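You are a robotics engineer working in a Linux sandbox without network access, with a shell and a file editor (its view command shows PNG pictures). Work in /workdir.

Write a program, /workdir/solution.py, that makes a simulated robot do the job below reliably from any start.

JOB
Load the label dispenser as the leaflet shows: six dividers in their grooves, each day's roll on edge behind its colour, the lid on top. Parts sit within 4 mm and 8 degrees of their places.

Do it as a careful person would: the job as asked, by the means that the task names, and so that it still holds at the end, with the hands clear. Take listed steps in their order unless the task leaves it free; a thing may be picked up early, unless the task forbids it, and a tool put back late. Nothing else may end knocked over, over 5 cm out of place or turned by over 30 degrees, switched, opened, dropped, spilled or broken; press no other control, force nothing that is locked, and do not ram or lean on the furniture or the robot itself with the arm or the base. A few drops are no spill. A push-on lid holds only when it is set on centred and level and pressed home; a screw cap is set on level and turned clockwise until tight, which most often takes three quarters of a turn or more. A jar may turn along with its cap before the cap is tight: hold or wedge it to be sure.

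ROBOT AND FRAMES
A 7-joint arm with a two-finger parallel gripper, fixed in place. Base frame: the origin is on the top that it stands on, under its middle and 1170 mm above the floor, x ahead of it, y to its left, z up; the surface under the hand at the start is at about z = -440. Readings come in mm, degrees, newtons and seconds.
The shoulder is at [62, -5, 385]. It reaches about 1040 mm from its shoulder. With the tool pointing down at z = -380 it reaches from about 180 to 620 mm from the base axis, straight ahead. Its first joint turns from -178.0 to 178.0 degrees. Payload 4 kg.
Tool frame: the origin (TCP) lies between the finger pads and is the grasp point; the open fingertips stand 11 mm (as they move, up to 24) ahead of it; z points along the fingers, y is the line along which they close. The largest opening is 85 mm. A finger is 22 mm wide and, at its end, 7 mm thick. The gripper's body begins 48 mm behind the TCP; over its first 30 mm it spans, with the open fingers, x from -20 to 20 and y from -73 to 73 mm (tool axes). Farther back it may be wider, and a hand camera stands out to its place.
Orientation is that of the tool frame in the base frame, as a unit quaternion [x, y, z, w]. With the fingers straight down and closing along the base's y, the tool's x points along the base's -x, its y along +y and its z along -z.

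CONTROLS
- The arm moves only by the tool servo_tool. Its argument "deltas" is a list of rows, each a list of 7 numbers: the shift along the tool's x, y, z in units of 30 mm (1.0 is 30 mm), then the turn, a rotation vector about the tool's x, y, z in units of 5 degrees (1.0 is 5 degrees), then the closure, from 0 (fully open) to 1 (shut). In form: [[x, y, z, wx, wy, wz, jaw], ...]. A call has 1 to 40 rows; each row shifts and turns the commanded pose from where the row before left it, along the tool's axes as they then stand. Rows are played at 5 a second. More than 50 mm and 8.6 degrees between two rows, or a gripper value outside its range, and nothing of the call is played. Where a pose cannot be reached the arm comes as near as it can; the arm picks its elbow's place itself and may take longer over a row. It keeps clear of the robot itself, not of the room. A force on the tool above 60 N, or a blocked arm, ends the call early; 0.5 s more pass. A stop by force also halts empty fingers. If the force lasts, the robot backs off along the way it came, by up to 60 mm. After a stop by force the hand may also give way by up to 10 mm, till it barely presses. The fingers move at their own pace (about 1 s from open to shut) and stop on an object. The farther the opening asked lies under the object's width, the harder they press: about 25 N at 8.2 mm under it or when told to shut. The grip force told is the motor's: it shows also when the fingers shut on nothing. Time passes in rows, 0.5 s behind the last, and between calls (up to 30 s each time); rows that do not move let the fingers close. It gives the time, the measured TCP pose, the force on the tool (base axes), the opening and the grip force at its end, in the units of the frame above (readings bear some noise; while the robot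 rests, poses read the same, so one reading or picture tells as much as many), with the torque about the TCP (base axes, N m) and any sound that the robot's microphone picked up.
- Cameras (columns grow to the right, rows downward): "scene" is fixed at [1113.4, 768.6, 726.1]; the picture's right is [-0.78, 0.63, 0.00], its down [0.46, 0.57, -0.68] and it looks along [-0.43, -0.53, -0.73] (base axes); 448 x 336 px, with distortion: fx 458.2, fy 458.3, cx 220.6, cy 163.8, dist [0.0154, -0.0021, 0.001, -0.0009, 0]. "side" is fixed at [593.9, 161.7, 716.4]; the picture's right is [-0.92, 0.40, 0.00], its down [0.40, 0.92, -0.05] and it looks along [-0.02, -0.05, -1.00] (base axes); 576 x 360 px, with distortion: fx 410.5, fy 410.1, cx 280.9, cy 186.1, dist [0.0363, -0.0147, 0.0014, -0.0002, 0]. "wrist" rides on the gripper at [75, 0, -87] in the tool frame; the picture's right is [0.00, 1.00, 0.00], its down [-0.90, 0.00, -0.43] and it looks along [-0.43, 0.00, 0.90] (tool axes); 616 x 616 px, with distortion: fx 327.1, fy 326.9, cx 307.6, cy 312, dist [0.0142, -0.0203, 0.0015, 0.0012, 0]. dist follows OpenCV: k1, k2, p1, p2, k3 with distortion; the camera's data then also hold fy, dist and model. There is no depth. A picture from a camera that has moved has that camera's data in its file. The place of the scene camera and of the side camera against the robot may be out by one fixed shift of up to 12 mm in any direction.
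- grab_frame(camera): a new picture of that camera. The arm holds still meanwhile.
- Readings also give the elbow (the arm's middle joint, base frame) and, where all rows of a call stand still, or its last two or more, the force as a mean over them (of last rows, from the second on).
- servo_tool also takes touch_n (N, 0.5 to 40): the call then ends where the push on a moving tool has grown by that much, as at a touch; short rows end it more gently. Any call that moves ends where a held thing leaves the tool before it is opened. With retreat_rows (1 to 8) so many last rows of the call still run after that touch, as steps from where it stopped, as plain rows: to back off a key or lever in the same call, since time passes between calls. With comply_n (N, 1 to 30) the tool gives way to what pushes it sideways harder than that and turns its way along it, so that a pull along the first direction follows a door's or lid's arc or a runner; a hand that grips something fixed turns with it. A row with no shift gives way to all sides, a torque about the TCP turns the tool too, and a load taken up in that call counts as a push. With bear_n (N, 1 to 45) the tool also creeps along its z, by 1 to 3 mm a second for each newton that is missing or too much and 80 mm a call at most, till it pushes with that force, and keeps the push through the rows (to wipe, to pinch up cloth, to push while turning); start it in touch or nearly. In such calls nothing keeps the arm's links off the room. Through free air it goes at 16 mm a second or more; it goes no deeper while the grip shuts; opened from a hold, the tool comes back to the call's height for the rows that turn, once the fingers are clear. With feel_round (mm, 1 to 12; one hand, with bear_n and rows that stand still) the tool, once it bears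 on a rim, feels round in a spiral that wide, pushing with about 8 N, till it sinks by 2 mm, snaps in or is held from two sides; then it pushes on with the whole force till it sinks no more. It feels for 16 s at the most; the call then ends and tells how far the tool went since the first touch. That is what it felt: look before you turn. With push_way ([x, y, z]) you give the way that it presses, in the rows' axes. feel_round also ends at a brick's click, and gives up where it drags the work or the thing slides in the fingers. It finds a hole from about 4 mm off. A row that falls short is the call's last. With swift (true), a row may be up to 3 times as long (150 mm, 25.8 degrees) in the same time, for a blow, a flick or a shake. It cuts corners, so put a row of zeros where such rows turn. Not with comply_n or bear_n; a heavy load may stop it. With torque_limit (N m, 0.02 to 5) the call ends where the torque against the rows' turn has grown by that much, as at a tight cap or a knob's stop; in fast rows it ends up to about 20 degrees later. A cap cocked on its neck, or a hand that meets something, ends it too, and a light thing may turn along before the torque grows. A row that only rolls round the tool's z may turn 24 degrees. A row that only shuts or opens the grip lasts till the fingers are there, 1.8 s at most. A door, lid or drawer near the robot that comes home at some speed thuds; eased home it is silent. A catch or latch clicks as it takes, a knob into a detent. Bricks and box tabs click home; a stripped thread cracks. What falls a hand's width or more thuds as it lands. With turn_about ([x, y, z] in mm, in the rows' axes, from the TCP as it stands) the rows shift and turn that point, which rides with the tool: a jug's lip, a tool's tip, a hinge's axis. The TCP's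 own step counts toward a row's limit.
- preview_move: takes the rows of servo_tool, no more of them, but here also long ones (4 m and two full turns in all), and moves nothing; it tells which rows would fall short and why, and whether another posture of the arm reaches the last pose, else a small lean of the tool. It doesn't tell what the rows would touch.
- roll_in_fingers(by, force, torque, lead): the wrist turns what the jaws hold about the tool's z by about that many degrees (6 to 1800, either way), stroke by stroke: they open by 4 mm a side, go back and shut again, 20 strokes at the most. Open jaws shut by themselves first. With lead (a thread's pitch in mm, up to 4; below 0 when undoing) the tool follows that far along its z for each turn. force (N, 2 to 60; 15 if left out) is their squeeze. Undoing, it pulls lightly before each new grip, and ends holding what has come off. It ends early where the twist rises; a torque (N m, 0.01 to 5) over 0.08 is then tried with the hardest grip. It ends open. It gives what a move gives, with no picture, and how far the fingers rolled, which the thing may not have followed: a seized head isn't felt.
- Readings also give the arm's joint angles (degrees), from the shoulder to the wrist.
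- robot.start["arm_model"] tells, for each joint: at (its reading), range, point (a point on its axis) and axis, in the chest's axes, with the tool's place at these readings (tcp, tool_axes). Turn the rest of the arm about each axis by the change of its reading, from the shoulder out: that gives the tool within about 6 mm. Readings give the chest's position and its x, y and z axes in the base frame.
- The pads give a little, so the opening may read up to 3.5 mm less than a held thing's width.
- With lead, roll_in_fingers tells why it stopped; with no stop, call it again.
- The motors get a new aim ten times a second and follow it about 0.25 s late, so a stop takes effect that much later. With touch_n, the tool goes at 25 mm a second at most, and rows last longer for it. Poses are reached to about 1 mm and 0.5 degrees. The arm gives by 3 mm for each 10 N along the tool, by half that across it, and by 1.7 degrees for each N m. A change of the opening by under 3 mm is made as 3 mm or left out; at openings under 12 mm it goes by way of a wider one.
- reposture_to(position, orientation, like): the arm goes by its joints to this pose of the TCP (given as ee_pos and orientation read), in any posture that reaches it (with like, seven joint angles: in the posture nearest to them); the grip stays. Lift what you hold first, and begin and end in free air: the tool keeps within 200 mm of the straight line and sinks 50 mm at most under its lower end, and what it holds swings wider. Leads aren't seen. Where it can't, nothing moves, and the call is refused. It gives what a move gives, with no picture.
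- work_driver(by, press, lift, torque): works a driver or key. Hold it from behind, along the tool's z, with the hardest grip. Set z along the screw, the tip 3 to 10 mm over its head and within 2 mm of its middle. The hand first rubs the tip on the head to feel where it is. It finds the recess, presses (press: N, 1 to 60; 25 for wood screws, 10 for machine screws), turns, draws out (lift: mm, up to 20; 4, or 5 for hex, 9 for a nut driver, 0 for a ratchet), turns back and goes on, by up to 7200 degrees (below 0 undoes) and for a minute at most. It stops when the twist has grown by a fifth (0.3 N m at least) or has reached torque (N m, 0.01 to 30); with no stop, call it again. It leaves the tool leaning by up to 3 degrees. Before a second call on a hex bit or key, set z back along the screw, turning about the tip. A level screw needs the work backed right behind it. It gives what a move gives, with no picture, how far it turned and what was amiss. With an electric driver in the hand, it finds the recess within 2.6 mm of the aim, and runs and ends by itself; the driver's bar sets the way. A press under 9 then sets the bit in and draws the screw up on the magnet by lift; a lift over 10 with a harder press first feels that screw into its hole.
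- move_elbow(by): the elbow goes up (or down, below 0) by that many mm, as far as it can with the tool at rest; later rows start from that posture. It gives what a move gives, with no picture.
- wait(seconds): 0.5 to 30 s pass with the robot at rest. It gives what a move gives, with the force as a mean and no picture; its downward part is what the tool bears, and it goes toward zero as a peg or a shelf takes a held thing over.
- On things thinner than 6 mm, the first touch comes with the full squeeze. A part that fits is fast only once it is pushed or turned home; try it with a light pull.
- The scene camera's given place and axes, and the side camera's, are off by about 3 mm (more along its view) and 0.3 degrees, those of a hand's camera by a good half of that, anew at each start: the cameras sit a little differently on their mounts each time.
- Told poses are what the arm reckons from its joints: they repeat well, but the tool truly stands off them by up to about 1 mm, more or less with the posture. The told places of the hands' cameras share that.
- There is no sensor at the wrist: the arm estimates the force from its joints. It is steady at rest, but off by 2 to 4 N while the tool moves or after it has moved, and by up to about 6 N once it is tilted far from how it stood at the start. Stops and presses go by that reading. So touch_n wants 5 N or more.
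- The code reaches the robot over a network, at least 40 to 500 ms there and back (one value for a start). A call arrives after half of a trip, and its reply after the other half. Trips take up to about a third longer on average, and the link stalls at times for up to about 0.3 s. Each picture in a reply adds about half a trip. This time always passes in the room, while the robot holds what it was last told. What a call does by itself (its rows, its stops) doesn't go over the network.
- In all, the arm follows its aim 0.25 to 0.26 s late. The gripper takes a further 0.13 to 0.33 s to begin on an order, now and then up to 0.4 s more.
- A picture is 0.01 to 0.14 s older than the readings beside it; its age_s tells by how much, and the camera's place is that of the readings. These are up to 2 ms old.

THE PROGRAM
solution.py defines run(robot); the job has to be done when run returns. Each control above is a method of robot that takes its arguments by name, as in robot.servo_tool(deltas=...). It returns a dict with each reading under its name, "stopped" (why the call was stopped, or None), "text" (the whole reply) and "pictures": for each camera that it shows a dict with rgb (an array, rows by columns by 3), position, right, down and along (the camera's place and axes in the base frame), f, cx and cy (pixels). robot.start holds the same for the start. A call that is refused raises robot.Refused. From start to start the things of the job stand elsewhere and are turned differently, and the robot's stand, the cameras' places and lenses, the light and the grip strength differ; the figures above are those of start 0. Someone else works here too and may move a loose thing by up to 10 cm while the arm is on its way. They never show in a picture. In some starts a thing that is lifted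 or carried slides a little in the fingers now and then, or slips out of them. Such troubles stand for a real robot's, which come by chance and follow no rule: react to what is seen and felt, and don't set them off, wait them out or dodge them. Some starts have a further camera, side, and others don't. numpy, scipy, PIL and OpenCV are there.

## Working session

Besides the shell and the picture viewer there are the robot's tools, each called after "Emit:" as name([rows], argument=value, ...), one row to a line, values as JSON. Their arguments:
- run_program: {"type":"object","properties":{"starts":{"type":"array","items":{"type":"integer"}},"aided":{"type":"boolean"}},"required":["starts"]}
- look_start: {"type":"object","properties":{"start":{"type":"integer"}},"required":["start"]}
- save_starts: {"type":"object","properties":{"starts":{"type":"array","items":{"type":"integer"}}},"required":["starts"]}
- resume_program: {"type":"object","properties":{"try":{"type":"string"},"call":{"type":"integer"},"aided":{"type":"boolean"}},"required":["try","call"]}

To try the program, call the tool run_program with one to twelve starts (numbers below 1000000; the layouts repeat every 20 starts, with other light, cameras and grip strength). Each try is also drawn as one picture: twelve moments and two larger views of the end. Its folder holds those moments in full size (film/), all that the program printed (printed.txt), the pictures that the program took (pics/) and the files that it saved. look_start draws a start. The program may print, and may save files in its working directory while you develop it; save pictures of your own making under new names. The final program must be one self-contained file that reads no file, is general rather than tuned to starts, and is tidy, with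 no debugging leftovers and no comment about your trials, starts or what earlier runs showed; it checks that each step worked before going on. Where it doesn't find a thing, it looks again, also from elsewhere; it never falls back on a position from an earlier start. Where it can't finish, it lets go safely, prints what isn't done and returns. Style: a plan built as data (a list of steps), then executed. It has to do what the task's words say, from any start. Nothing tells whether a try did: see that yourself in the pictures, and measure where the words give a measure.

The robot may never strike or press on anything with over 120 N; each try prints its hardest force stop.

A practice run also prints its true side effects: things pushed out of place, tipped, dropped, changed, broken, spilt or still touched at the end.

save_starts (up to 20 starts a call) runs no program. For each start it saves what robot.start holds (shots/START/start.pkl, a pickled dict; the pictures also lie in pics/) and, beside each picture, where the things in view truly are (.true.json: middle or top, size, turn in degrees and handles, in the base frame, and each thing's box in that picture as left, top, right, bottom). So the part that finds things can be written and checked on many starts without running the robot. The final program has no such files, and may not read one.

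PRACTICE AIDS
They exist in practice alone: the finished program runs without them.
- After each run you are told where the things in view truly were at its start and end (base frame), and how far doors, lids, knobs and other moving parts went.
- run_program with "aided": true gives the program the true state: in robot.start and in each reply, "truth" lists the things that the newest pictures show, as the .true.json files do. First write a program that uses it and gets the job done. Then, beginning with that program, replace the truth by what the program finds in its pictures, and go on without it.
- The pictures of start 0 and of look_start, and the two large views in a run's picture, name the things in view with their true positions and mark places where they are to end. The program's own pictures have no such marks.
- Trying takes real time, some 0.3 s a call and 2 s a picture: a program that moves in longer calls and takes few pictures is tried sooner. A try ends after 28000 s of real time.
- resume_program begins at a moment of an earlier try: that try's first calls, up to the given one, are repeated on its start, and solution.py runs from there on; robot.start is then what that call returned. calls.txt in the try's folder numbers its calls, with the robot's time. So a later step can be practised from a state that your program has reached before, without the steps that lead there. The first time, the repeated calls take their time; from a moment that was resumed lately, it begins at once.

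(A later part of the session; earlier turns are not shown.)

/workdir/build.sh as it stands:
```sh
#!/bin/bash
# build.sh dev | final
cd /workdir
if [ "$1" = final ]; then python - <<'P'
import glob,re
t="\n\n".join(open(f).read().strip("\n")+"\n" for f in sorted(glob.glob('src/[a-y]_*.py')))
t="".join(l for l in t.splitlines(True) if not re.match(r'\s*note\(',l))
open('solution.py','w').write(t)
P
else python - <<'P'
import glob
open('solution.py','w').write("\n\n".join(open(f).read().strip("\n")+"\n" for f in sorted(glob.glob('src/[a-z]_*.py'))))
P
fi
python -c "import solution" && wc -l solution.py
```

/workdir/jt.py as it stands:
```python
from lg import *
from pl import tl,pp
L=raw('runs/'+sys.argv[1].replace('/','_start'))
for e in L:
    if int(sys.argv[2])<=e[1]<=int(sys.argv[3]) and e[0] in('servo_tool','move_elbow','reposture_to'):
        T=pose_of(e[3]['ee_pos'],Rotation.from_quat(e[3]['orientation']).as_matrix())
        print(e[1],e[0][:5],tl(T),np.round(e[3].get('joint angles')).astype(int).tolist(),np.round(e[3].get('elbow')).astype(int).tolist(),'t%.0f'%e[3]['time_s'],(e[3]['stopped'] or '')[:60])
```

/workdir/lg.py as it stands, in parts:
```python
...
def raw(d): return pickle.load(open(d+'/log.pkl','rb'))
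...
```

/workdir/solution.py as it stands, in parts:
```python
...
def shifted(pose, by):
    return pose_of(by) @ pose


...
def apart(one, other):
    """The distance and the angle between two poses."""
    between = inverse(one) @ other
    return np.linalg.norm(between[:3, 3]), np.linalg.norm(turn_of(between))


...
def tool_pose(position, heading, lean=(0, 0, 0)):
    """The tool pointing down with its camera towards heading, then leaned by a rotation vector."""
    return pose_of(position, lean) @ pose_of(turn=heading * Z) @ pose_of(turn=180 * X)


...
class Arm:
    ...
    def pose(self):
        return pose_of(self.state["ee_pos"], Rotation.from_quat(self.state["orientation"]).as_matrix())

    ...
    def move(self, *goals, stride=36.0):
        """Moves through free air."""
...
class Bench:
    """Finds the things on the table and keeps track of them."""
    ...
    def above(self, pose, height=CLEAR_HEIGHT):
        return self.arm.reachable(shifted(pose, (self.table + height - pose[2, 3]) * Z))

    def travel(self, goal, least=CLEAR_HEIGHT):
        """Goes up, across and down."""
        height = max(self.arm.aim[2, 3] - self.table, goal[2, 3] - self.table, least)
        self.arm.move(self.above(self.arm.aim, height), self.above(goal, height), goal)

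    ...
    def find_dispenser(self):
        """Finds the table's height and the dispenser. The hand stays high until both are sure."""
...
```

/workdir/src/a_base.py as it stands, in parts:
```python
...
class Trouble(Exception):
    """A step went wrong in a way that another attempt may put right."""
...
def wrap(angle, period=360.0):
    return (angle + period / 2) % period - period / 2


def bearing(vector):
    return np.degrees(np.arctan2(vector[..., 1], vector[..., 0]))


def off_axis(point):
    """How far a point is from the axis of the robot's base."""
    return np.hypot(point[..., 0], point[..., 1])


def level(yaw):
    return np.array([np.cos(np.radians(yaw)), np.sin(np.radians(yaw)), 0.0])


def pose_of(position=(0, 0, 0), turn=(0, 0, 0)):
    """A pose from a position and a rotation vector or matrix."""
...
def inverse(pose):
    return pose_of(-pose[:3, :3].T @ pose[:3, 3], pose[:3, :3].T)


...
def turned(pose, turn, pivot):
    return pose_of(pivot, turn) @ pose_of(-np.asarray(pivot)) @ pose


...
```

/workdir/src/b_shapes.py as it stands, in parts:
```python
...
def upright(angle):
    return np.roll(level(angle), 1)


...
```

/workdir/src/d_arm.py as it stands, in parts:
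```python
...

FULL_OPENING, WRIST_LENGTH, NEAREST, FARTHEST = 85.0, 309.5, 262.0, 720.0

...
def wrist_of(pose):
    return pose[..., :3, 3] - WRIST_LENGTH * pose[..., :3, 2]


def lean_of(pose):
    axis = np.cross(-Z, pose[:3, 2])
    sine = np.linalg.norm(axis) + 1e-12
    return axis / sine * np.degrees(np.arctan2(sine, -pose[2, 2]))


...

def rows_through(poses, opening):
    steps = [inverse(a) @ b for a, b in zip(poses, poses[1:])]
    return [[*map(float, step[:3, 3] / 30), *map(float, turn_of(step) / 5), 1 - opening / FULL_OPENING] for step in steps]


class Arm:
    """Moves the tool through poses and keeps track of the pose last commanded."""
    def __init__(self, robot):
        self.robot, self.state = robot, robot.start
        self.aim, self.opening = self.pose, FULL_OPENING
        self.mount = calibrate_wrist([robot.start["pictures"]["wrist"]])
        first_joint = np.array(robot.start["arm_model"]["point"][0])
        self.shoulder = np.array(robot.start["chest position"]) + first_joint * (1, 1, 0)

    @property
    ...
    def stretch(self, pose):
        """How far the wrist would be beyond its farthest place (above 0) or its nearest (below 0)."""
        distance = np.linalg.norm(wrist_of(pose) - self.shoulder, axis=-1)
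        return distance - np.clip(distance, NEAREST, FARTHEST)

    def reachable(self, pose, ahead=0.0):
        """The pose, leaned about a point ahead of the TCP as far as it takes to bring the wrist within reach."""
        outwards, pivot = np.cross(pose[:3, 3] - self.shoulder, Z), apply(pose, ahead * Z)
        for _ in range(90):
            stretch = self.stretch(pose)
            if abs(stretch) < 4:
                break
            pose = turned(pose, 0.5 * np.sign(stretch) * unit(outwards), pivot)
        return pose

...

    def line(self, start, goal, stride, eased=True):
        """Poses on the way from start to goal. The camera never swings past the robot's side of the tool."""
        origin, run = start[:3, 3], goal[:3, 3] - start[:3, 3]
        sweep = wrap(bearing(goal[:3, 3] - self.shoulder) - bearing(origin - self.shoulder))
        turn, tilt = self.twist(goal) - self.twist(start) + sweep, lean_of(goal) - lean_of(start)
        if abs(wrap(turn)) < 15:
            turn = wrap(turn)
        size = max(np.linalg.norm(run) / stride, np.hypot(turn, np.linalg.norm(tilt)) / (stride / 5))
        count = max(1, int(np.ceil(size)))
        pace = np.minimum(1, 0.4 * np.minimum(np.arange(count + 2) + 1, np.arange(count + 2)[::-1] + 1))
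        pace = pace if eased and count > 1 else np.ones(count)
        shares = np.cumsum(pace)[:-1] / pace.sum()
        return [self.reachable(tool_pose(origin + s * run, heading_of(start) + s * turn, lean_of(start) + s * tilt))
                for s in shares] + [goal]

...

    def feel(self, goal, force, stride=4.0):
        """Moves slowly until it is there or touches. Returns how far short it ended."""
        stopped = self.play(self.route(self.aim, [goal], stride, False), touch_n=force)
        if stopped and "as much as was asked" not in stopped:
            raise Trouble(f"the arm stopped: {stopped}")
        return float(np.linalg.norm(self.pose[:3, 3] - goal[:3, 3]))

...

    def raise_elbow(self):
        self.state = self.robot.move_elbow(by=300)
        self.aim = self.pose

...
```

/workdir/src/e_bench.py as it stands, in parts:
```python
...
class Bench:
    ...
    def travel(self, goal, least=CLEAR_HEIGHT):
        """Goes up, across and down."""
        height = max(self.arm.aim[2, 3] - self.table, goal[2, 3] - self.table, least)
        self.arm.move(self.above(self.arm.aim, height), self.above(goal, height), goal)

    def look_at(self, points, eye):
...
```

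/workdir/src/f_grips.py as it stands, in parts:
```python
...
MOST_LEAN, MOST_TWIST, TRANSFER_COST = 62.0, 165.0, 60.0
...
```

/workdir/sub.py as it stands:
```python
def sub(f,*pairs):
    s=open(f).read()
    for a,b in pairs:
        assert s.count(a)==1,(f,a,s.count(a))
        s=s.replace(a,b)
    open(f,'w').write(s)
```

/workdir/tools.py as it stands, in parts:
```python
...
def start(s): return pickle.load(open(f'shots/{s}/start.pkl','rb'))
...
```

```bash
cd /workdir; python jt.py 021/4 60 110; python jt.py 021/3 650 700;  python - <<'P'
from lg import *
L=raw('runs/021_start4')
print([e[3]['text'] for e in L if e[0]=='move_elbow'][1][:900])
P
```

```text
61 servo [536, 44, -238] lean0>3 hd6 [6, 90, 2, 79, -11, 10, 10] [479, 41, 381] t118 
63 servo [628, 53, -281] lean0>0 hd5 [7, 102, 6, 48, -11, 31, 6] [469, 48, 300] t142 
64 move_ [628, 53, -281] lean0>0 hd5 [8, 102, 6, 48, -11, 31, 6] [469, 48, 300] t142 
78 servo [524, 139, -379] lean30>74 hd73 [-25, 125, -41, 55, 35, 12, 84] [372, -152, 147] t162 
79 servo [528, 155, -409] lean30>74 hd73 [-16, 126, -33, 45, -12, 14, 118] [386, -99, 138] t165 
80 servo [528, 156, -409] lean30>74 hd73 [-16, 126, -32, 46, -14, 14, 120] [387, -97, 138] t166 stopped in row 2: the force on the tool changed by as much a
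81 servo [527, 154, -406] lean30>74 hd73 [-16, 126, -32, 46, -14, 14, 120] [388, -100, 141] t167 
82 servo [528, 155, -407] lean30>75 hd72 [-15, 126, -32, 46, -14, 14, 119] [390, -97, 142] t169 
83 servo [527, 155, -384] lean30>75 hd72 [-17, 122, -31, 53, -13, 11, 119] [400, -110, 163] t171 
84 servo [512, 374, -318] lean30>-1 hd-0 [28, 119, -48, 56, -45, -53, 54] [389, 169, 183] t175 
86 servo [511, 373, -341] lean30>0 hd-1 [31, 121, -44, 52, -46, -49, 51] [377, 179, 173] t177 
87 servo [511, 373, -354] lean30>0 hd-1 [32, 122, -44, 48, -47, -47, 52] [368, 182, 163] t179 stopped in row 8: the force on the tool changed by as much a
88 servo [511, 373, -354] lean30>0 hd-1 [32, 122, -44, 48, -47, -47, 52] [368, 182, 163] t180 
89 servo [484, 373, -307] lean30>1 hd-1 [30, 116, -43, 64, -44, -55, 45] [393, 181, 202] t183 
90 servo [628, 52, -283] lean0>79 hd6 [-11, 110, -44, 47, -109, -44, 150] [449, -84, 249] t186 
91 move_ [628, 52, -283] lean0>79 hd6 [1, 102, -9, 48, -163, -31, 172] [471, 3, 295] t189 
92 servo [637, 35, -9] lean0>-107 hd20 [-13, 72, -33, 75, -134, -46, 166] [449, -95, 515] t193 
94 servo [606, 334, -10] lean0>-150 hd31 [18, 79, -36, 56, -136, -57, 158] [455, 120, 469] t196 
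96 servo [657, -227, -9] lean0>170 hd-21 [-34, 78, -33, 57, -140, -55, 159] [398, -233, 477] t201 
98 servo [800, 24, -9] lean7>1 hd16 [-10, 98, -87, 30, -87, -76, 176] [470, -83, 336] t205 
99 servo [629, 53, -282] lean0>48 hd5 [-16, 119, -72, 47, -79, -58, 147] [414, -114, 187] t209 
100 move_ [629, 53, -282] lean0>48 hd5 [-1, 103, -16, 48, -151, -32, 165] [470, -14, 292] t213 
101 servo [636, 35, -9] lean0>-80 hd20 [-13, 72, -32, 75, -135, -46, 167] [448, -94, 518] t216 
103 servo [605, 333, -10] lean0>-138 hd31 [18, 79, -36, 57, -136, -56, 158] [455, 118, 471] t220 
105 servo [656, -228, -8] lean0>143 hd-21 [-34, 78, -32, 57, -140, -55, 160] [398, -232, 479] t224 
107 servo [800, 24, -9] lean7>2 hd16 [-10, 97, -86, 30, -87, -75, 176] [470, -84, 337] t228 
108 servo [627, 52, -281] lean0>-61 hd5 [-16, 119, -72, 47, -78, -58, 146] [414, -115, 188] t233 
109 move_ [628, 52, -281] lean0>-42 hd5 [-1, 103, -15, 48, -151, -32, 164] [471, -10, 293] t236 
110 servo [637, 34, -9] lean0>145 hd20 [-14, 73, -34, 75, -133, -47, 166] [448, -101, 513] t240 
650 servo [680, 3, -236] lean0>0 hd0 [1, 100, 4, 39, -5, 41, 2] [474, 4, 311] t1425 
652 servo [544, -120, -236] lean0>-34 hd-14 [-13, 91, 2, 75, -7, 14, 6] [469, -99, 378] t1428 
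654 servo [600, 48, -281] lean0>-61 hd5 [6, 99, 2, 57, -5, 24, 3] [473, 39, 317] t1453 
655 move_ [599, 48, -282] lean0>-61 hd5 [6, 99, 2, 57, -5, 24, 3] [473, 39, 316] t1454 
664 servo [570, -14, -337] lean45>19 hd19 [-25, 118, -10, 73, 34, -48, 20] [394, -161, 186] t1476 
665 servo [599, -4, -367] lean45>18 hd19 [-22, 122, -12, 62, 35, -42, 16] [388, -138, 161] t1479 
666 servo [599, -4, -367] lean45>18 hd19 [-22, 122, -12, 62, 35, -42, 16] [388, -138, 161] t1481 
667 servo [599, -4, -345] lean45>18 hd19 [-22, 119, -11, 68, 33, -44, 18] [399, -144, 181] t1483 
668 servo [431, 233, -354] lean45>90 hd-90 [-21, 126, -33, 59, -28, 21, -26] [377, -129, 140] t1490 
670 servo [431, 232, -378] lean44>91 hd-89 [-13, 126, -23, 53, -49, 28, -17] [391, -82, 139] t1492 
671 servo [430, 232, -391] lean44>91 hd-89 [-5, 126, -11, 50, -70, 36, -10] [401, -33, 140] t1495 stopped in row 10: the force on the tool changed by as much 
672 servo [430, 232, -391] lean44>91 hd-89 [-5, 126, -11, 50, -70, 36, -10] [401, -33, 140] t1497 
673 servo [431, 194, -352] lean44>91 hd-89 [-11, 119, -10, 60, -70, 35, -4] [420, -76, 180] t1499 
674 servo [599, 48, -282] lean0>138 hd5 [14, 100, 18, 57, -40, 28, 25] [463, 91, 308] t1504 
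675 move_ [600, 48, -281] lean0>119 hd5 [10, 100, 11, 57, -25, 26, 16] [469, 66, 313] t1506 
676 servo [605, 30, -7] lean0>-80 hd20 [8, 64, 9, 84, -14, 33, 28] [436, 49, 567] t1510 
678 servo [574, 330, -8] lean0>-119 hd33 [38, 70, 11, 67, -14, 45, 9] [377, 238, 527] t1514 
680 servo [627, -232, -6] lean0>-101 hd-22 [-14, 70, 18, 67, -24, 46, 15] [445, -100, 523] t1519 
682 servo [785, 46, -7] lean2>-3 hd20 [6, 88, 15, 21, -16, 70, 20] [479, 38, 402] t1523 
684 servo [417, 232, -127] lean0>133 hd33 [34, 75, 1, 102, -20, 4, 19] [401, 219, 497] t1529 
686 servo [326, 278, -102] lean0>-22 hd46 [46, 71, -1, 112, -18, -3, 19] [342, 281, 521] t1532 
688 servo [485, 276, -236] lean0>-137 hd33 [37, 91, 6, 73, -22, 17, 18] [401, 247, 375] t1536 
690 servo [435, 102, -236] lean0>98 hd15 [13, 90, -2, 96, -19, -6, 21] [471, 92, 385] t1539 
692 servo [598, 47, -281] lean0>0 hd5 [10, 100, 10, 58, -24, 25, 16] [470, 65, 315] t1565 
693 move_ [598, 47, -281] lean0>0 hd5 [10, 99, 10, 58, -24, 25, 16] [470, 66, 315] t1566 
695 servo [428, 236, -334] lean0>45 hd0 [35, 103, 3, 72, -35, 6, 0] [400, 229, 289] t1571 
696 servo [428, 237, -384] lean0>180 hd-0 [36, 111, 6, 61, -36, 10, -3] [381, 228, 236] t1574 
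697 servo [428, 237, -384] lean0>180 hd-0 [36, 111, 6, 61, -36, 10, -3] [381, 228, 236] t1576 
698 servo [428, 236, -362] lean0>180 hd-0 [36, 107, 5, 66, -36, 8, -2] [390, 229, 259] t1578 
699 servo [592, 62, -289] lean0>-107 hd19 [10, 100, 8, 57, -18, 24, 24] [468, 69, 309] t1582 
time_s: 142.5
ee_pos: [628.1, 52.8, -281.0]
orientation: [0.999, 0.045, 0.0, 0.0]
wrist_force: [-0.1, 0.6, 2.3]
moment: [-0.06, 0.01, 0.04]
gripper_width: 85.3
finger_force: 0.0
joint angles: [7.5, 101.6, 5.6, 48.2, -10.8, 30.6, 6.0]
elbow: [469.0, 48.1, 300.0]
out of reach, approached as far as the arm can: row 1
chest position: [0.1, 0.2, 384.9]
chest axes: [[1.0, 0.0, 0.0], [0.0, 1.0, 0.0], [0.0, 0.0, 1.0]]
```

```bash
cd /workdir; cat > bl.py <<'P'
from lg import *
from pl import tl,pp
import os,re
for d in sorted(glob.glob('runs/*')):
    if not os.path.exists(d+'/log.pkl') or d<'runs/005': continue
    try: L=raw(d)
    except Exception as e: continue
    S=[e for e in L if e[0]=='servo_tool']
    if not S: continue
    first=next((e[1] for e in L if e[0]=='note' and e[2][0] in('TROUBLE','DROP')),9999)
    N=[e for e in S if e[1]<first] or S
    m=max(N,key=lambda e:e[3]['joint angles'][0])
    B=[e for e in S if 'blocked' in (e[3]['stopped'] or '')]
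    print(d[5:],len(S),'maxj1',np.round(m[3]['joint angles']).astype(int).tolist(),np.round(m[3]['elbow']).astype(int).tolist(),'maxj2',max(e[3]['joint angles'][1] for e in N),'blocked',len(B))
    seen=set()
    for e in B:
        k=tuple(np.round(np.array(e[3]['elbow'])/40).astype(int))
        if k in seen: continue
        seen.add(k)
        T=pose_of(e[3]['ee_pos'],Rotation.from_quat(e[3]['orientation']).as_matrix())
        print('     ',e[1],(re.findall(r'\((.*?)\)',e[3]['stopped']) or [''])[0][:22],'elbow',np.round(e[3]['elbow']).astype(int).tolist(),'wrist',wrist_of(T).round().astype(int).tolist(),'tcp',T[:3,3].round().astype(int).tolist())
P
python bl.py
```

```text
005_start0 26 maxj1 [42, 111, 18, 57, -56, 20, -2] [356, 259, 234] maxj2 115.1 blocked 0
006_start0 185 maxj1 [57, 102, 27, 55, -51, 29, -25] [290, 340, 293] maxj2 123.9 blocked 0
006_start12 185 maxj1 [42, 26, 25, 139, -30, 26, -82] [203, 119, 762] maxj2 59.3 blocked 0
006_start5 178 maxj1 [55, 104, 20, 52, 0, 18, -77] [298, 331, 282] maxj2 126.1 blocked 0
006_start7 185 maxj1 [37, 28, 22, 134, -25, 28, -86] [221, 114, 757] maxj2 58.4 blocked 0
007_start1 262 maxj1 [-6, -1, -2, 120, 0, 61, -18] [51, -4, 806] maxj2 23.3 blocked 0
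007_start8 293 maxj1 [14, 89, 1, 88, -23, 3, -106] [469, 98, 390] maxj2 107.0 blocked 0
008_start14 202 maxj1 [61, 113, 31, 43, -35, 17, -65] [254, 335, 220] maxj2 122.3 blocked 0
008_start19 293 maxj1 [36, 3, 26, 141, -2, 36, 4] [86, 11, 805] maxj2 56.7 blocked 0
008_start22 207 maxj1 [51, 114, 26, 37, -47, 29, 14] [304, 296, 212] maxj2 122.5 blocked 0
008_start31 1116 maxj1 [121, -48, 76, 140, 52, 67, -72] [227, -261, 670] maxj2 -31.0 blocked 0
010_start23 222 maxj1 [41, 117, -7, 29, 10, 34, -21] [346, 242, 192] maxj2 123.3 blocked 0
010_start25 206 maxj1 [67, 116, 44, 45, -46, 21, -61] [211, 343, 193] maxj2 126.2 blocked 0
010_start26 208 maxj1 [63, 114, 38, 44, -56, 18, -46] [239, 339, 212] maxj2 126.1 blocked 0
010_start30 219 maxj1 [33, 41, 31, 132, -48, 29, -52] [295, 147, 701] maxj2 58.8 blocked 0
010_start32 88 maxj1 [-11, 2, -24, 142, 2, 38, -1] [73, -9, 805] maxj2 56.0 blocked 0
010_start36 206 maxj1 [56, 109, 26, 49, -56, 23, 12] [286, 327, 247] maxj2 122.7 blocked 0
010_start38 210 maxj1 [50, 106, 6, 54, -6, 13, -30] [322, 309, 271] maxj2 122.2 blocked 0
010_start41 226 maxj1 [13, 54, -13, 103, 24, 26, 4] [391, 72, 635] maxj2 64.4 blocked 0
012_start0 130 maxj1 [56, 108, 30, 54, -62, 29, -16] [287, 329, 255] maxj2 119.4 blocked 0
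012_start23 210 maxj1 [41, 117, -7, 30, 11, 33, -21] [348, 240, 194] maxj2 123.3 blocked 0
012_start31 113 maxj1 [121, -48, 76, 140, 52, 67, -71] [228, -260, 670] maxj2 -31.5 blocked 0
012_start32 227 maxj1 [31, 25, 24, 143, -28, 23, -74] [215, 86, 766] maxj2 58.8 blocked 0
013_start3 285 maxj1 [47, 55, 22, 76, -22, 53, 16] [298, 251, 624] maxj2 119.3 blocked 9
      87 forearm on something o elbow [246, 362, 276] wrist [332, 366, -27] tcp [328, 369, -336]
      147  elbow [244, 358, 508] wrist [318, 369, 203] tcp [314, 367, -107]
      149 forearm on something o elbow [230, 344, 558] wrist [331, 357, 261] tcp [329, 353, -49]
      250 forearm on something o elbow [223, 327, 594] wrist [299, 440, 310] tcp [300, 438, 1]
013_start31 262 maxj1 [121, -48, 76, 140, 52, 67, -71] [228, -260, 670] maxj2 -31.3 blocked 0
013_start5 283 maxj1 [30, 90, -12, 66, 26, 27, -35] [428, 204, 389] maxj2 113.8 blocked 0
013_start7 273 maxj1 [11, 4, 1, 139, 0, 36, 1] [93, 1, 804] maxj2 52.2 blocked 0
021_start3 358 maxj1 [47, 55, 22, 76, -22, 53, 16] [298, 251, 624] maxj2 113.3 blocked 0
021_start4 280 maxj1 [52, 91, 28, 69, -57, 34, 20] [326, 326, 375] maxj2 118.5 blocked 0
021_start5 1869 maxj1 [30, 90, -12, 66, 26, 27, -35] [428, 205, 390] maxj2 113.6 blocked 14
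      50 forearm on something o elbow [236, 350, 231] wrist [392, 330, -41] tcp [533, 286, -313]
      279 forearm on something o elbow [216, 345, 200] wrist [380, 329, -67] tcp [522, 283, -339]
      280 forearm on something o elbow [222, 346, 209] wrist [382, 322, -61] tcp [522, 274, -332]
021_start6 1199 maxj1 [32, 89, -13, 66, 29, 27, -37] [421, 217, 390] maxj2 113.3 blocked 1
      1242 upper arm on something elbow [179, 337, 163] wrist [342, 217, -79] tcp [561, 208, -297]
```

```bash
cd /workdir; cp -r src old/src5; python - <<'P'
from sub import sub
sub('src/d_arm.py',
('''def rows_through(''','''def corner(side, other_side, opposite):
    """The angle between two sides of a triangle."""
    return np.degrees(np.arccos(np.clip((side ** 2 + other_side ** 2 - opposite ** 2) / (2 * side * other_side), -1, 1)))


def rows_through('''),
('''        first_joint = np.array(robot.start["arm_model"]["point"][0])
        self.shoulder = np.array(robot.start["chest position"]) + first_joint * (1, 1, 0)
''','''        joints = np.array(robot.start["arm_model"]["point"])
        self.shoulder = np.array(robot.start["chest position"]) + joints[0] * (1, 1, 0)
        self.upper_arm, self.forearm = np.linalg.norm(np.diff(joints[1::2], axis=0), axis=1)
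        self.most_pitch = robot.start["arm_model"]["range"][1][1] - 1.5
'''),
('''    def reachable(self, pose, ahead=0.0):''','''    def pitch(self, pose):
        """How far the upper arm would be turned down from upright, with the elbow up."""
        reach = wrist_of(pose) - self.shoulder
        return 90 - np.degrees(np.arctan2(reach[..., 2], off_axis(reach))) - corner(
            self.upper_arm, np.linalg.norm(reach, axis=-1), self.forearm)

    def posture(self, pose):
        """The joint angles for a pose, with the elbow up and the wrist's joints far from their ends."""
        reach, pitch = wrist_of(pose) - self.shoulder, self.pitch(pose)
        elbow = 180 - corner(self.upper_arm, self.forearm, np.linalg.norm(reach))
        bend = inverse(pose_of(turn=bearing(reach) * Z) @ pose_of(turn=(pitch + elbow) * Y)) @ pose @ pose_of(turn=180 * Z)
        spin = bearing(np.array([bend[0, 0] + bend[1, 1], bend[0, 1] - bend[1, 0]]))
        roll = min(wrap(-bearing(bend[:3, 2]) + np.array([0, 180])), key=lambda roll: max(1.2 * abs(roll), abs(spin - roll)))
        flex = bearing(np.array([bend[2, 2], bend[:3, 2] @ level(-roll)]))
        return [float(angle) for angle in (bearing(reach), pitch, 0, elbow, roll, flex, spin - roll)]

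    def reachable(self, pose, ahead=0.0):'''))
P
./build.sh dev; head -30 dv.py; cat > po.py <<'P'
from lg import *
class R: pass
for d in ['runs/021_start3','runs/010_start25','runs/007_start1','runs/013_start7']:
    L=raw(d); r=R(); r.start={**L[0][3],'pictures':{c:{**p,'rgb':cv2.imdecode(p['rgb'],-1)} for c,p in L[0][4].items()}}
    a=Arm(r); print(a.upper_arm,a.forearm,a.shoulder,a.most_pitch); n=0
    for e in L:
        if e[0]=='servo_tool' and abs(e[3]['joint angles'][2])<2.5:
            T=pose_of(e[3]['ee_pos'],Rotation.from_quat(e[3]['orientation']).as_matrix()); n+=1
            if n%12==1 and n<60: print(np.round(e[3]['joint angles'],1).tolist(),np.round(a.posture(T),1).tolist())
import collections
for d in sorted(glob.glob('runs/00[6-9]*')+glob.glob('runs/01[0-2]*')):
    try: L=raw(d)
    except Exception: continue
    P=[e for e in L if e[0]=='preview_move']
    print(d[5:],len(P),[e[3]['text'][20:70] for e in P if 'short' in e[3]['text']][:2])
P
python po.py
```

```text
2078 solution.py
import glob,pickle,json,numpy as np,cv2
from PIL import Image
from tools import montage,start,truth,crop
for f in sorted(glob.glob('src/[a-y]_*.py')): exec(compile(open(f).read(),f,'exec'))
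def draw(view,items,k=2,others=(),gamma=1):
    im=cv2.resize((255*(view.rgb/255)**gamma).astype(np.uint8),None,fx=k,fy=k,interpolation=cv2.INTER_CUBIC)
    for it in items:
        sh,pose=it[:2]; col=it[2] if len(it)>2 else (255,0,255)
        P=apply(pose,sh.points); ok=view.sees(P,[(pose,sh.solids),*others])&(np.abs((sh.normals*unit(apply(inverse(pose),view.eye)-sh.points)).sum(1))<0.088)
        for u in view.project(P)[0][ok]: cv2.circle(im,tuple(np.round((u+.5)*k-.5).astype(int)),1,col,-1)
    return im
def label(im,t):
    im=np.ascontiguousarray(im); cv2.putText(im,t,(4,16),0,.55,(0,0,0),3); cv2.putText(im,t,(4,16),0,.55,(0,255,255),1); return im
def p6(T): return np.r_[T[:3,3],turn_of(T)].round(2)
np.set_printoptions(suppress=True,linewidth=200)
def load(run):
    d=run if '/' in str(run) else sorted(glob.glob(f'runs/{int(run):03d}_*'))[0]
    L=pickle.load(open(d+'/log.pkl','rb')); out=[]
    for e in L:
        if e[0]!='note':
            for p in e[4].values():
                if p['rgb'].ndim<3 or p['rgb'].shape[-1]==1: p['rgb']=cv2.imdecode(p['rgb'],1)
        out.append(e)
    return out
def views_of(L,mount=None):
    mount=calibrate_wrist([L[0][4]['wrist']]) if mount is None else mount
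    V={}; w=85
    for e in L:
        if e[0]=='note': continue
        w=e[3].get('gripper_width',w)
420.7412981869025 314.39602414788897 [ 59.9   0.1 384.7] 124.5
[-3.2, 101.0, 1.4, 53.2, -7.1, 23.2, 28.3] [-3.7, 101.1, 0.0, 53.2, -3.7, 23.1, 26.0]
[22.1, 97.9, 2.0, 63.7, -6.9, 18.7, 6.2] [21.2, 97.9, 0.0, 63.6, -0.4, 18.6, 1.4]
[3.7, 64.4, 1.1, 82.8, -1.7, 33.2, 18.2] [3.2, 64.4, 0.0, 82.6, 0.1, 33.4, 16.8]
[0.6, 116.3, 1.8, 29.3, -2.5, 34.2, 18.9] [0.3, 116.4, 0.0, 29.0, 0.6, 34.5, 17.6]
[0.9, 109.0, 1.4, 41.2, -1.5, 29.7, 19.1] [0.6, 108.9, 0.0, 41.3, 1.1, 29.5, 17.7]
420.7920270157219 314.51834604677674 [ 60.    0.  384.6] 124.5
[-26.7, 45.1, 0.3, 98.1, -0.2, 36.9, 0.2] [-26.8, 45.0, 0.0, 98.2, 0.2, 36.9, -0.3]
[0.8, 99.5, 0.1, 56.9, 0.0, 23.8, 2.8] [0.9, 99.5, 0.0, 56.9, 0.0, 23.8, 2.7]
[4.3, 114.4, 0.3, 39.4, -0.8, 23.3, 0.3] [4.3, 114.3, 0.0, 39.5, -0.3, 23.3, -0.0]
[-14.9, 96.1, -1.4, 85.3, -36.6, -2.0, -41.1] [-13.7, 96.0, 0.0, 85.3, 10.8, -1.5, -89.8]
[12.8, 96.0, -1.0, 82.6, 31.3, 1.5, 47.3] [13.7, 95.9, 0.0, 82.7, -9.4, 1.3, 86.9]
420.75125668261524 314.39301837031945 [ 60.   -0.2 384.9] 124.5
[-6.2, -1.1, -1.6, 120.5, -0.3, 60.6, -18.5] [-4.2, -1.2, 0.0, 120.6, -0.3, 60.6, -19.0]
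[-15.2, 38.8, 0.1, 137.5, -23.3, 8.8, -12.0] [-14.9, 38.8, 0.0, 137.4, -22.4, 8.8, -13.1]
[-96.2, 44.4, 0.9, 140.0, -16.9, -2.2, 35.7] [-96.7, 44.5, 0.0, 140.0, -30.4, -2.5, 48.9]
[-35.9, 48.5, -2.3, 126.5, 19.0, 5.5, 60.5] [-34.0, 48.4, 0.0, 126.5, 0.4, 5.2, 78.6]
420.7645065829579 314.47953828508463 [ 59.8   0.1 384.9] 124.5
[-40.7, -0.3, -1.6, 100.9, 0.0, 79.4, -0.1] [-38.8, -0.3, 0.0, 100.9, 0.0, 79.4, -0.4]
[-32.3, 26.3, 0.0, 137.7, 9.7, 21.0, 26.0] [-32.1, 26.3, 0.0, 137.7, 9.6, 21.0, 25.9]
[-67.2, 45.5, -1.7, 138.3, -20.9, -4.1, 87.2] [-65.7, 45.4, 0.0, 138.2, -4.0, -3.7, 70.0]
006_start0 14 []
006_start12 14 []
006_start5 15 ['w 4 (row 4: joint 2 at its end (1 is at the should', 'w 8 (row 8: joint 2 at its end (1 is at the should']
006_start7 14 []
007_start1 18 []
007_start8 19 []
008_start14 14 []
008_start19 15 []
008_start22 14 []
008_start31 37 ['w 4, 5 (row 4: joint 1, 7 at its end (1 is at the ', 'w 4 (row 4: joint 1, 7 at its end (1 is at the sho']
010_start23 14 []
010_start25 14 []
010_start26 14 []
010_start30 14 []
010_start32 5 []
010_start36 14 []
010_start38 14 []
010_start41 15 []
012_start0 11 ['w 15 (row 15: joint 2 at its end (1 is at the shou', 'w 17 (row 17: joint 2 at its end (1 is at the shou']
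012_start23 14 []
012_start31 11 ['w 12, 13, 14 (row 12: joint 3, 7 at its end (1 is ', 'w 11, 12, 13 (row 11: joint 3, 7 at its end (1 is ']
012_start32 14 []
```

```bash
cd /workdir; ./build.sh final; cat >> solution.py <<'P'


def run(robot):
    arm = Arm(robot); bench = Bench(arm)
    def swing(pose, tag):
        t = arm.state["time_s"]; like = arm.posture(pose); j = np.round(arm.state["joint angles"]).astype(int).tolist()
        try:
            arm.state = robot.reposture_to(position=pose[:3, 3].tolist(), orientation=Rotation.from_matrix(pose[:3, :3]).as_quat().tolist(), like=like)
        except robot.Refused as e:
            print(tag, "REFUSED", str(e)[:300]); return
        arm.aim = pose
        print(tag, f'{arm.state["time_s"] - t:.1f}s', np.round(like).astype(int).tolist(), np.round(np.array(arm.state["joint angles"]) - like).astype(int).tolist(), np.round(apart(arm.pose, pose), 1), arm.state["stopped"], arm.width)
    print(arm.state["joint angles"], arm.state["ee_pos"])
    swing(arm.aim, "start")
    print(arm.state["text"][:700])
    bench.find_dispenser()
    spot = bench.dispenser.position; out = bearing(spot - arm.shoulder)
    arm.opening = 40
    for hd, lean, way in [(0, 25, 90), (0, 45, 45), (160, 45, 0), (-90, 40, -45), (100, 45, -60), (-100, 45, -60)]:
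        up = bench.above(tool_pose(spot, out + hd), 200)
        bench.travel(up)
        over = bench.above(tool_pose(spot, out + hd, lean * level(out + way - 90)), 200)
        swing(over, f"{hd},{lean},{way}")
        arm.move(shifted(over, -20 * Z)); print("   ", np.round(apart(arm.pose, arm.aim), 1), arm.width)
        swing(up, "  back")
P
```

```text
1957 solution.py
```

Emit:
run_program(starts=[5,31])

```text
start 5: the program ran to its end; ended at 110 s after 30 calls; force stops 0; side effects: none; picture: runs/022_start5/film.png
truly, at the start (base frame, mm): label dispenser middle [597.0, 56.0, -405.0], turned 94.0 degrees; divider middle [517.0, 240.0, -404.0], turned 74.0 degrees; divider middle [525.0, 271.0, -404.0], turned 74.0 degrees; divider middle [534.0, 303.0, -404.0], turned 74.0 degrees; divider middle [543.0, 335.0, -404.0], turned 74.0 degrees; divider middle [552.0, 367.0, -404.0], turned 74.0 degrees; divider middle [561.0, 399.0, -404.0], turned 74.0 degrees; monday label roll middle [547.0, -125.0, -406.0], turned -3.0 degrees; tuesday label roll middle [541.0, -236.0, -406.0], turned -3.0 degrees; wednesday label roll middle [458.0, -148.0, -406.0], turned -3.0 degrees; thursday label roll middle [631.0, -213.0, -406.0], turned -3.0 degrees; friday label roll middle [544.0, -180.0, -406.0], turned -3.0 degrees; saturday label roll middle [455.0, -204.0, -406.0], turned -3.0 degrees; sunday label roll middle [634.0, -157.0, -406.0], turned -3.0 degrees; dispenser lid middle [477.0, 52.0, -422.0], turned 91.0 degrees
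truly, at the end (base frame, mm): label dispenser middle [597.0, 56.0, -405.0], turned 94.0 degrees; divider middle [517.0, 240.0, -404.0], turned 74.0 degrees; divider middle [525.0, 271.0, -404.0], turned 74.0 degrees; divider middle [534.0, 303.0, -404.0], turned 74.0 degrees; divider middle [543.0, 335.0, -404.0], turned 74.0 degrees; divider middle [552.0, 367.0, -404.0], turned 74.0 degrees; divider middle [561.0, 399.0, -404.0], turned 74.0 degrees; monday label roll middle [547.0, -125.0, -406.0], turned -3.0 degrees; tuesday label roll middle [541.0, -236.0, -406.0], turned -3.0 degrees; wednesday label roll middle [458.0, -148.0, -406.0], turned -3.0 degrees; thursday label roll middle [631.0, -213.0, -406.0], turned -3.0 degrees; friday label roll middle [544.0, -180.0, -406.0], turned -3.0 degrees; saturday label roll middle [455.0, -204.0, -406.0], turned -3.0 degrees; sunday label roll middle [634.0, -157.0, -406.0], turned -3.0 degrees; dispenser lid middle [477.0, 52.0, -422.0], turned 91.0 degrees; roll cradle middle [545.0, -180.0, -435.0], turned 87.0 degrees
[-5.3, 40.5, 20.3, 114.1, -26.9, 29.9, -135.3] [447.7, -135.6, 120.1]
start 2.1s [-19, 39, 0, 114, 0, 27, -161] [1, 0, 1, 0, -1, 0, 1] [0.7 0.2] None 85.1
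time_s: 2.1
ee_pos: [448.2, -135.8, 120.5]
orientation: [0.001, 1.0, -0.001, 0.0]
wrist_force: [-0.5, 0.2, -1.3]
moment: [-0.06, -0.12, -0.04]
gripper_width: 85.1
finger_force: 0.0
joint angles: [-18.8, 39.5, 0.8, 113.4, -0.9, 27.2, -159.8]
elbow: [310.9, -91.0, 710.0]
chest position: [-0.0, 0.1, 385.0]
chest axes: [[1.0, 0.0, 0.0], [0.0, 1.0, 0.0], [0.0, 0.0, 1.0]]
0,25,90 5.7s [-8, 99, 0, 54, -40, 40, 47] [0, 0, -1, 0, 2, 0, -1] [0.5 0.3] None 40.9
    [0.  0.1] 40.9
  back 3.0s [6, 94, 0, 64, 0, 23, 0] [0, 0, 1, 0, -2, 0, 1] [0.7 0.2] None 40.9
0,45,45 4.2s [-16, 103, 0, 76, 68, -45, -46] [-1, 0, -2, 0, 1, 2, 1] [0.3 0.2] None 40.9
    [0.3 0.2] 40.9
  back 4.2s [6, 94, 0, 64, 0, 23, 0] [-1, 0, -1, 0, 1, 0, -1] [0.4 0.2] None 40.9
160,45,0 5.4s [6, 104, 0, 91, 0, -61, 160] [3, 0, 4, 0, -1, 0, -5] [0.8 0.3] None 40.9
    [0.4 0.2] 40.9
  back 4.9s [6, 94, 0, 64, 0, 23, 160] [-1, 0, -2, 0, 6, 0, -4] [0.5 0.3] None 40.9
-90,40,-45 4.6s [25, 100, 0, 78, -66, -39, -42] [0, 0, 0, 0, 1, 0, -1] [0.7 0.3] None 40.9
    [0.4 0.3] 40.9
  back 4.0s [6, 94, 0, 64, 0, 23, -90] [0, 0, 1, 0, -2, 0, 1] [0.8 0.1] None 40.9
100,45,-60 4.0s [30, 104, 0, 65, 85, 45, -4] [1, 0, 1, 0, -1, -1, 0] [0.3 0.1] None 40.9
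    [0.5 0.1] 40.9
  back 5.7s [6, 94, 0, 64, 0, 23, 100] [-1, 0, -1, 0, 3, 0, -2] [0.6 0.2] None 40.9
-100,45,-60 4.8s [30, 104, 0, 65, -95, -45, -24] [0, 0, 0, 0, 1, 0, -1] [0.3 0.2] None 40.9
    [0.7 0.1] 40.9
  back 5.7s [6, 94, 0, 64, 0, 23, -100] [0, 0, 1, 0, -3, 0, 3] [0.5 0.1] None 40.9

start 31: the program ran to its end; ended at 128 s after 30 calls; force stops 0; side effects: none; picture: runs/022_start31/film.png
truly, at the start (base frame, mm): label dispenser middle [253.0, -215.0, 35.0], turned -96.0 degrees; divider middle [154.0, -363.0, 36.0], turned -87.0 degrees; divider middle [156.0, -396.0, 36.0], turned -87.0 degrees; divider middle [158.0, -429.0, 36.0], turned -87.0 degrees; divider middle [159.0, -462.0, 36.0], turned -87.0 degrees; divider middle [161.0, -495.0, 36.0], turned -87.0 degrees; divider middle [163.0, -528.0, 36.0], turned -87.0 degrees; monday label roll middle [307.0, -29.0, 34.0], turned 179.0 degrees; tuesday label roll middle [309.0, 83.0, 34.0], turned 179.0 degrees; wednesday label roll middle [396.0, -2.0, 34.0], turned 179.0 degrees; thursday label roll middle [221.0, 56.0, 34.0], turned 179.0 degrees; friday label roll middle [308.0, 27.0, 34.0], turned 179.0 degrees; saturday label roll middle [397.0, 54.0, 34.0], turned 179.0 degrees; sunday label roll middle [220.0, 0.0, 34.0], turned 179.0 degrees; dispenser lid middle [395.0, -289.0, 18.0], turned -88.0 degrees; leaflet middle [558.0, -210.0, 133.0], turned -90.0 degrees
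truly, at the end (base frame, mm): label dispenser middle [253.0, -215.0, 35.0], turned -96.0 degrees; divider middle [154.0, -363.0, 36.0], turned -87.0 degrees; divider middle [156.0, -396.0, 36.0], turned -87.0 degrees; divider middle [158.0, -429.0, 36.0], turned -87.0 degrees; divider middle [159.0, -462.0, 36.0], turned -87.0 degrees; divider middle [161.0, -495.0, 36.0], turned -87.0 degrees; divider middle [163.0, -528.0, 36.0], turned -87.0 degrees; monday label roll middle [307.0, -29.0, 34.0], turned 179.0 degrees; tuesday label roll middle [309.0, 83.0, 34.0], turned 179.0 degrees; wednesday label roll middle [396.0, -2.0, 34.0], turned 179.0 degrees; thursday label roll middle [221.0, 56.0, 34.0], turned 179.0 degrees; friday label roll middle [308.0, 27.0, 34.0], turned 179.0 degrees; saturday label roll middle [397.0, 54.0, 34.0], turned 179.0 degrees; sunday label roll middle [220.0, 0.0, 34.0], turned 179.0 degrees; dispenser lid middle [395.0, -289.0, 18.0], turned -88.0 degrees; roll cradle middle [308.0, 27.0, 5.0], turned -91.0 degrees
[38.3, 46.8, 81.5, 86.2, -46.3, 86.5, -136.9] [542.6, -25.9, 334.6]
start 4.4s [-3, 27, 0, 85, 0, 68, -177] [3, 0, 4, 0, -2, 1, 2] [0.5 0.4] None 85.1
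time_s: 4.4
ee_pos: [542.3, -25.7, 335.0]
orientation: [0.0, 1.0, -0.001, -0.003]
wrist_force: [-2.7, 0.6, -0.9]
moment: [-0.08, -0.39, -0.05]
gripper_width: 85.1
finger_force: 0.1
joint angles: [-0.5, 27.1, 4.1, 84.3, -1.8, 69.0, -175.3]
elbow: [252.1, -6.9, 759.0]
chest position: [-0.0, -0.0, 384.9]
chest axes: [[1.0, 0.0, 0.0], [0.0, 1.0, 0.0], [0.0, 0.0, 1.0]]
0,25,90 8.1s [-72, 26, 0, 129, -35, 42, 55] [0, 0, 0, 0, 0, 0, 0] [0.2 0.2] None 40.5
    [0.7 0.2] 40.5
  back 3.9s [-48, 19, 0, 132, 0, 29, 0] [1, 0, 1, 0, -1, 0, 1] [0.8 0.2] None 40.5
0,45,45 6.1s [-86, 27, 0, 142, -68, 38, 99] [-1, 0, -1, 0, 1, 0, -1] [0.6 0.4] None 40.5
    [0.5 0.2] 40.5
  back 6.3s [-48, 19, 0, 132, 0, 29, 0] [1, 0, 2, 0, -2, 0, 2] [0.6 0.3] None 40.5
160,45,0 2.9s [-48, 15, 0, 142, 0, 13, 160] [-3, 0, -3, 0, 5, 0, -5] [0.6 0.2] None 40.5
    [0.5 0.1] 40.5
  back 2.3s [-48, 19, 0, 132, 0, 29, 160] [-1, 0, -1, 0, 1, 0, 0] [0.6 0.3] None 40.5
-90,40,-45 5.2s [-13, 25, 0, 142, -113, -35, -4] [0, 0, 1, 0, 0, 1, 0] [0.6 0.3] None 40.5
    [0.5 0.2] 40.5
  back 6.5s [-48, 19, 0, 132, 0, 29, -90] [0, 0, 0, 0, 0, 0, 1] [0.4 0.2] None 40.5
100,45,-60 5.0s [-1, 35, 0, 142, 70, 46, -15] [0, 0, 0, 0, 0, 0, 0] [0.4 0.3] None 40.5
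    [0.6 0.2] 40.5
  back 7.2s [-48, 19, 0, 132, 0, 29, 100] [-1, 0, -1, 0, 1, 0, -1] [0.1 0.2] None 40.5
-100,45,-60 5.2s [-1, 35, 0, 142, -110, -46, -35] [1, 0, 2, 0, 0, 1, 0] [0.5 0.2] None 40.5
    [0.4 0.1] 40.5
  back 6.4s [-48, 19, 0, 132, 0, 29, -100] [1, 0, 2, 0, -1, 0, 1] [0.5 0.1] None 40.5
```

```bash
cd /workdir; python - <<'P'
from sub import sub
s=open('src/d_arm.py').read()
s=s[:s.index('    def raise_elbow')].rstrip()+'\n'
open('src/d_arm.py','w').write(s)
sub('src/d_arm.py',
('FULL_OPENING, WRIST_LENGTH, NEAREST, FARTHEST = 85.0, 309.5, 262.0, 720.0','FULL_OPENING, WRIST_LENGTH, NEAREST, FARTHEST, MOST_TWIST = 85.0, 309.5, 262.0, 720.0, 165.0'),
('robot.start["arm_model"]["range"][1][1] - 1.5','robot.start["arm_model"]["range"][1][1]'),
('''    def reachable(self, pose, ahead=0.0):''','''    def spare(self, pose):
        """How many mm, roughly, the wrist has to spare at a pose; below 0 if it is out of reach."""
        return np.minimum.reduce([10 - np.abs(self.stretch(pose)), 6 * (self.most_pitch - self.pitch(pose)),
                                  5 * (MOST_TWIST - np.abs(self.twist(pose)))])

    def reachable(self, pose, ahead=0.0):'''),
('''    def line(self, start''','''    def upright(self, position, twist):
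        return self.reachable(tool_pose(position, bearing(position - self.shoulder) + twist))

    def line(self, start'''),
('''    def feel(self, goal''','''    def swing(self, goal):
        """Turns and leans the tool in free air. A wide turn goes by the joints, so that the elbow stays up."""
        swivel, _, roll = np.abs(self.state["joint angles"][2:5])
        if np.linalg.norm(lean_of(goal) - lean_of(self.aim)) > 8 or apart(self.aim, goal)[1] > 35 or swivel > 20 or roll > 90:
            with contextlib.suppress(self.robot.Refused):
                self.state = self.robot.reposture_to(position=goal[:3, 3].tolist(), like=self.posture(goal),
                                                     orientation=Rotation.from_matrix(goal[:3, :3]).as_quat().tolist())
                self.aim = self.pose if self.state["stopped"] else goal
                if self.state["stopped"]:
                    raise Trouble(f"the arm stopped: {self.state['stopped']}")

    def feel(self, goal'''))
sub('src/e_bench.py',
('''        """Goes up, across and down."""
        height = max(self.arm.aim[2, 3] - self.table, goal[2, 3] - self.table, least)
        self.arm.move(self.above(self.arm.aim, height), self.above(goal, height), goal)
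''','''        """Goes up, across and down. A long way is gone with the tool upright and already turned."""
        arm, twist = self.arm, self.arm.twist(goal)
        height = max(arm.aim[2, 3] - self.table, goal[2, 3] - self.table, least)
        way = [self.above(arm.aim, height), self.above(goal, height)]
        distance, angle = apart(*way)
        if distance > 160 or angle > 15:
            for pose in way[:1] + [arm.upright(way[1][:3, 3], twist)]:
                arm.move(pose)
                arm.swing(arm.upright(pose[:3, 3], twist) if pose is way[0] else way[1])
            way = way[1:]
        arm.move(*way, goal)
'''))
P
sed -n 1,60p mc.py
```

```text
from lay import *
import sys
rng=np.random.default_rng(int(sys.argv[1])); what=sys.argv[3] if len(sys.argv)>3 else 'div'
for s in map(int,sys.argv[2].split(',')):
    k=int(rng.integers(0,6 if what=='div' else 7)); b=bench_of(s,k) if what=='div' else bench_of(s,6,k); CACHE.clear(); CACHE['on']=1; res=[]; t0=time.time()
    shape,h=(DIVIDER,1.5) if what=='div' else (ROLL,12.9); src=b.rack if what=='div' else b.tray
    while len(res)<4:
        u=rng.random(); c=src.position*u+b.dispenser.position*(1-u)+np.r_[rng.normal(0,60,2),h]
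        P=pose_of(c,rng.uniform(0,360)*Z)@FLAT; pts=apply(P,shape.points)
        if nearness(shape,P,b.known,-1e9)[1].min()<.5 or b.floor.depth[b.floor.cells(pts)].max()>0: continue
        part=Thing('divider' if what=='div' else 'roll',shape,P); b.known.append(part)
        r=chain_plan(b,part); b.known.pop()
        res.append(f"r{np.hypot(*c[:2]):.0f}:"+('FAIL' if 'FAIL' in r else '' if 'LOAD' in r else 'LONG')+str(r.count('|'))+'d'*r.count('DRAG')+('v' if ' L0/' in r.split('|')[0] else ''))
    print(s,k,' '.join(res),f'{time.time()-t0:.0f}s',flush=True)
```

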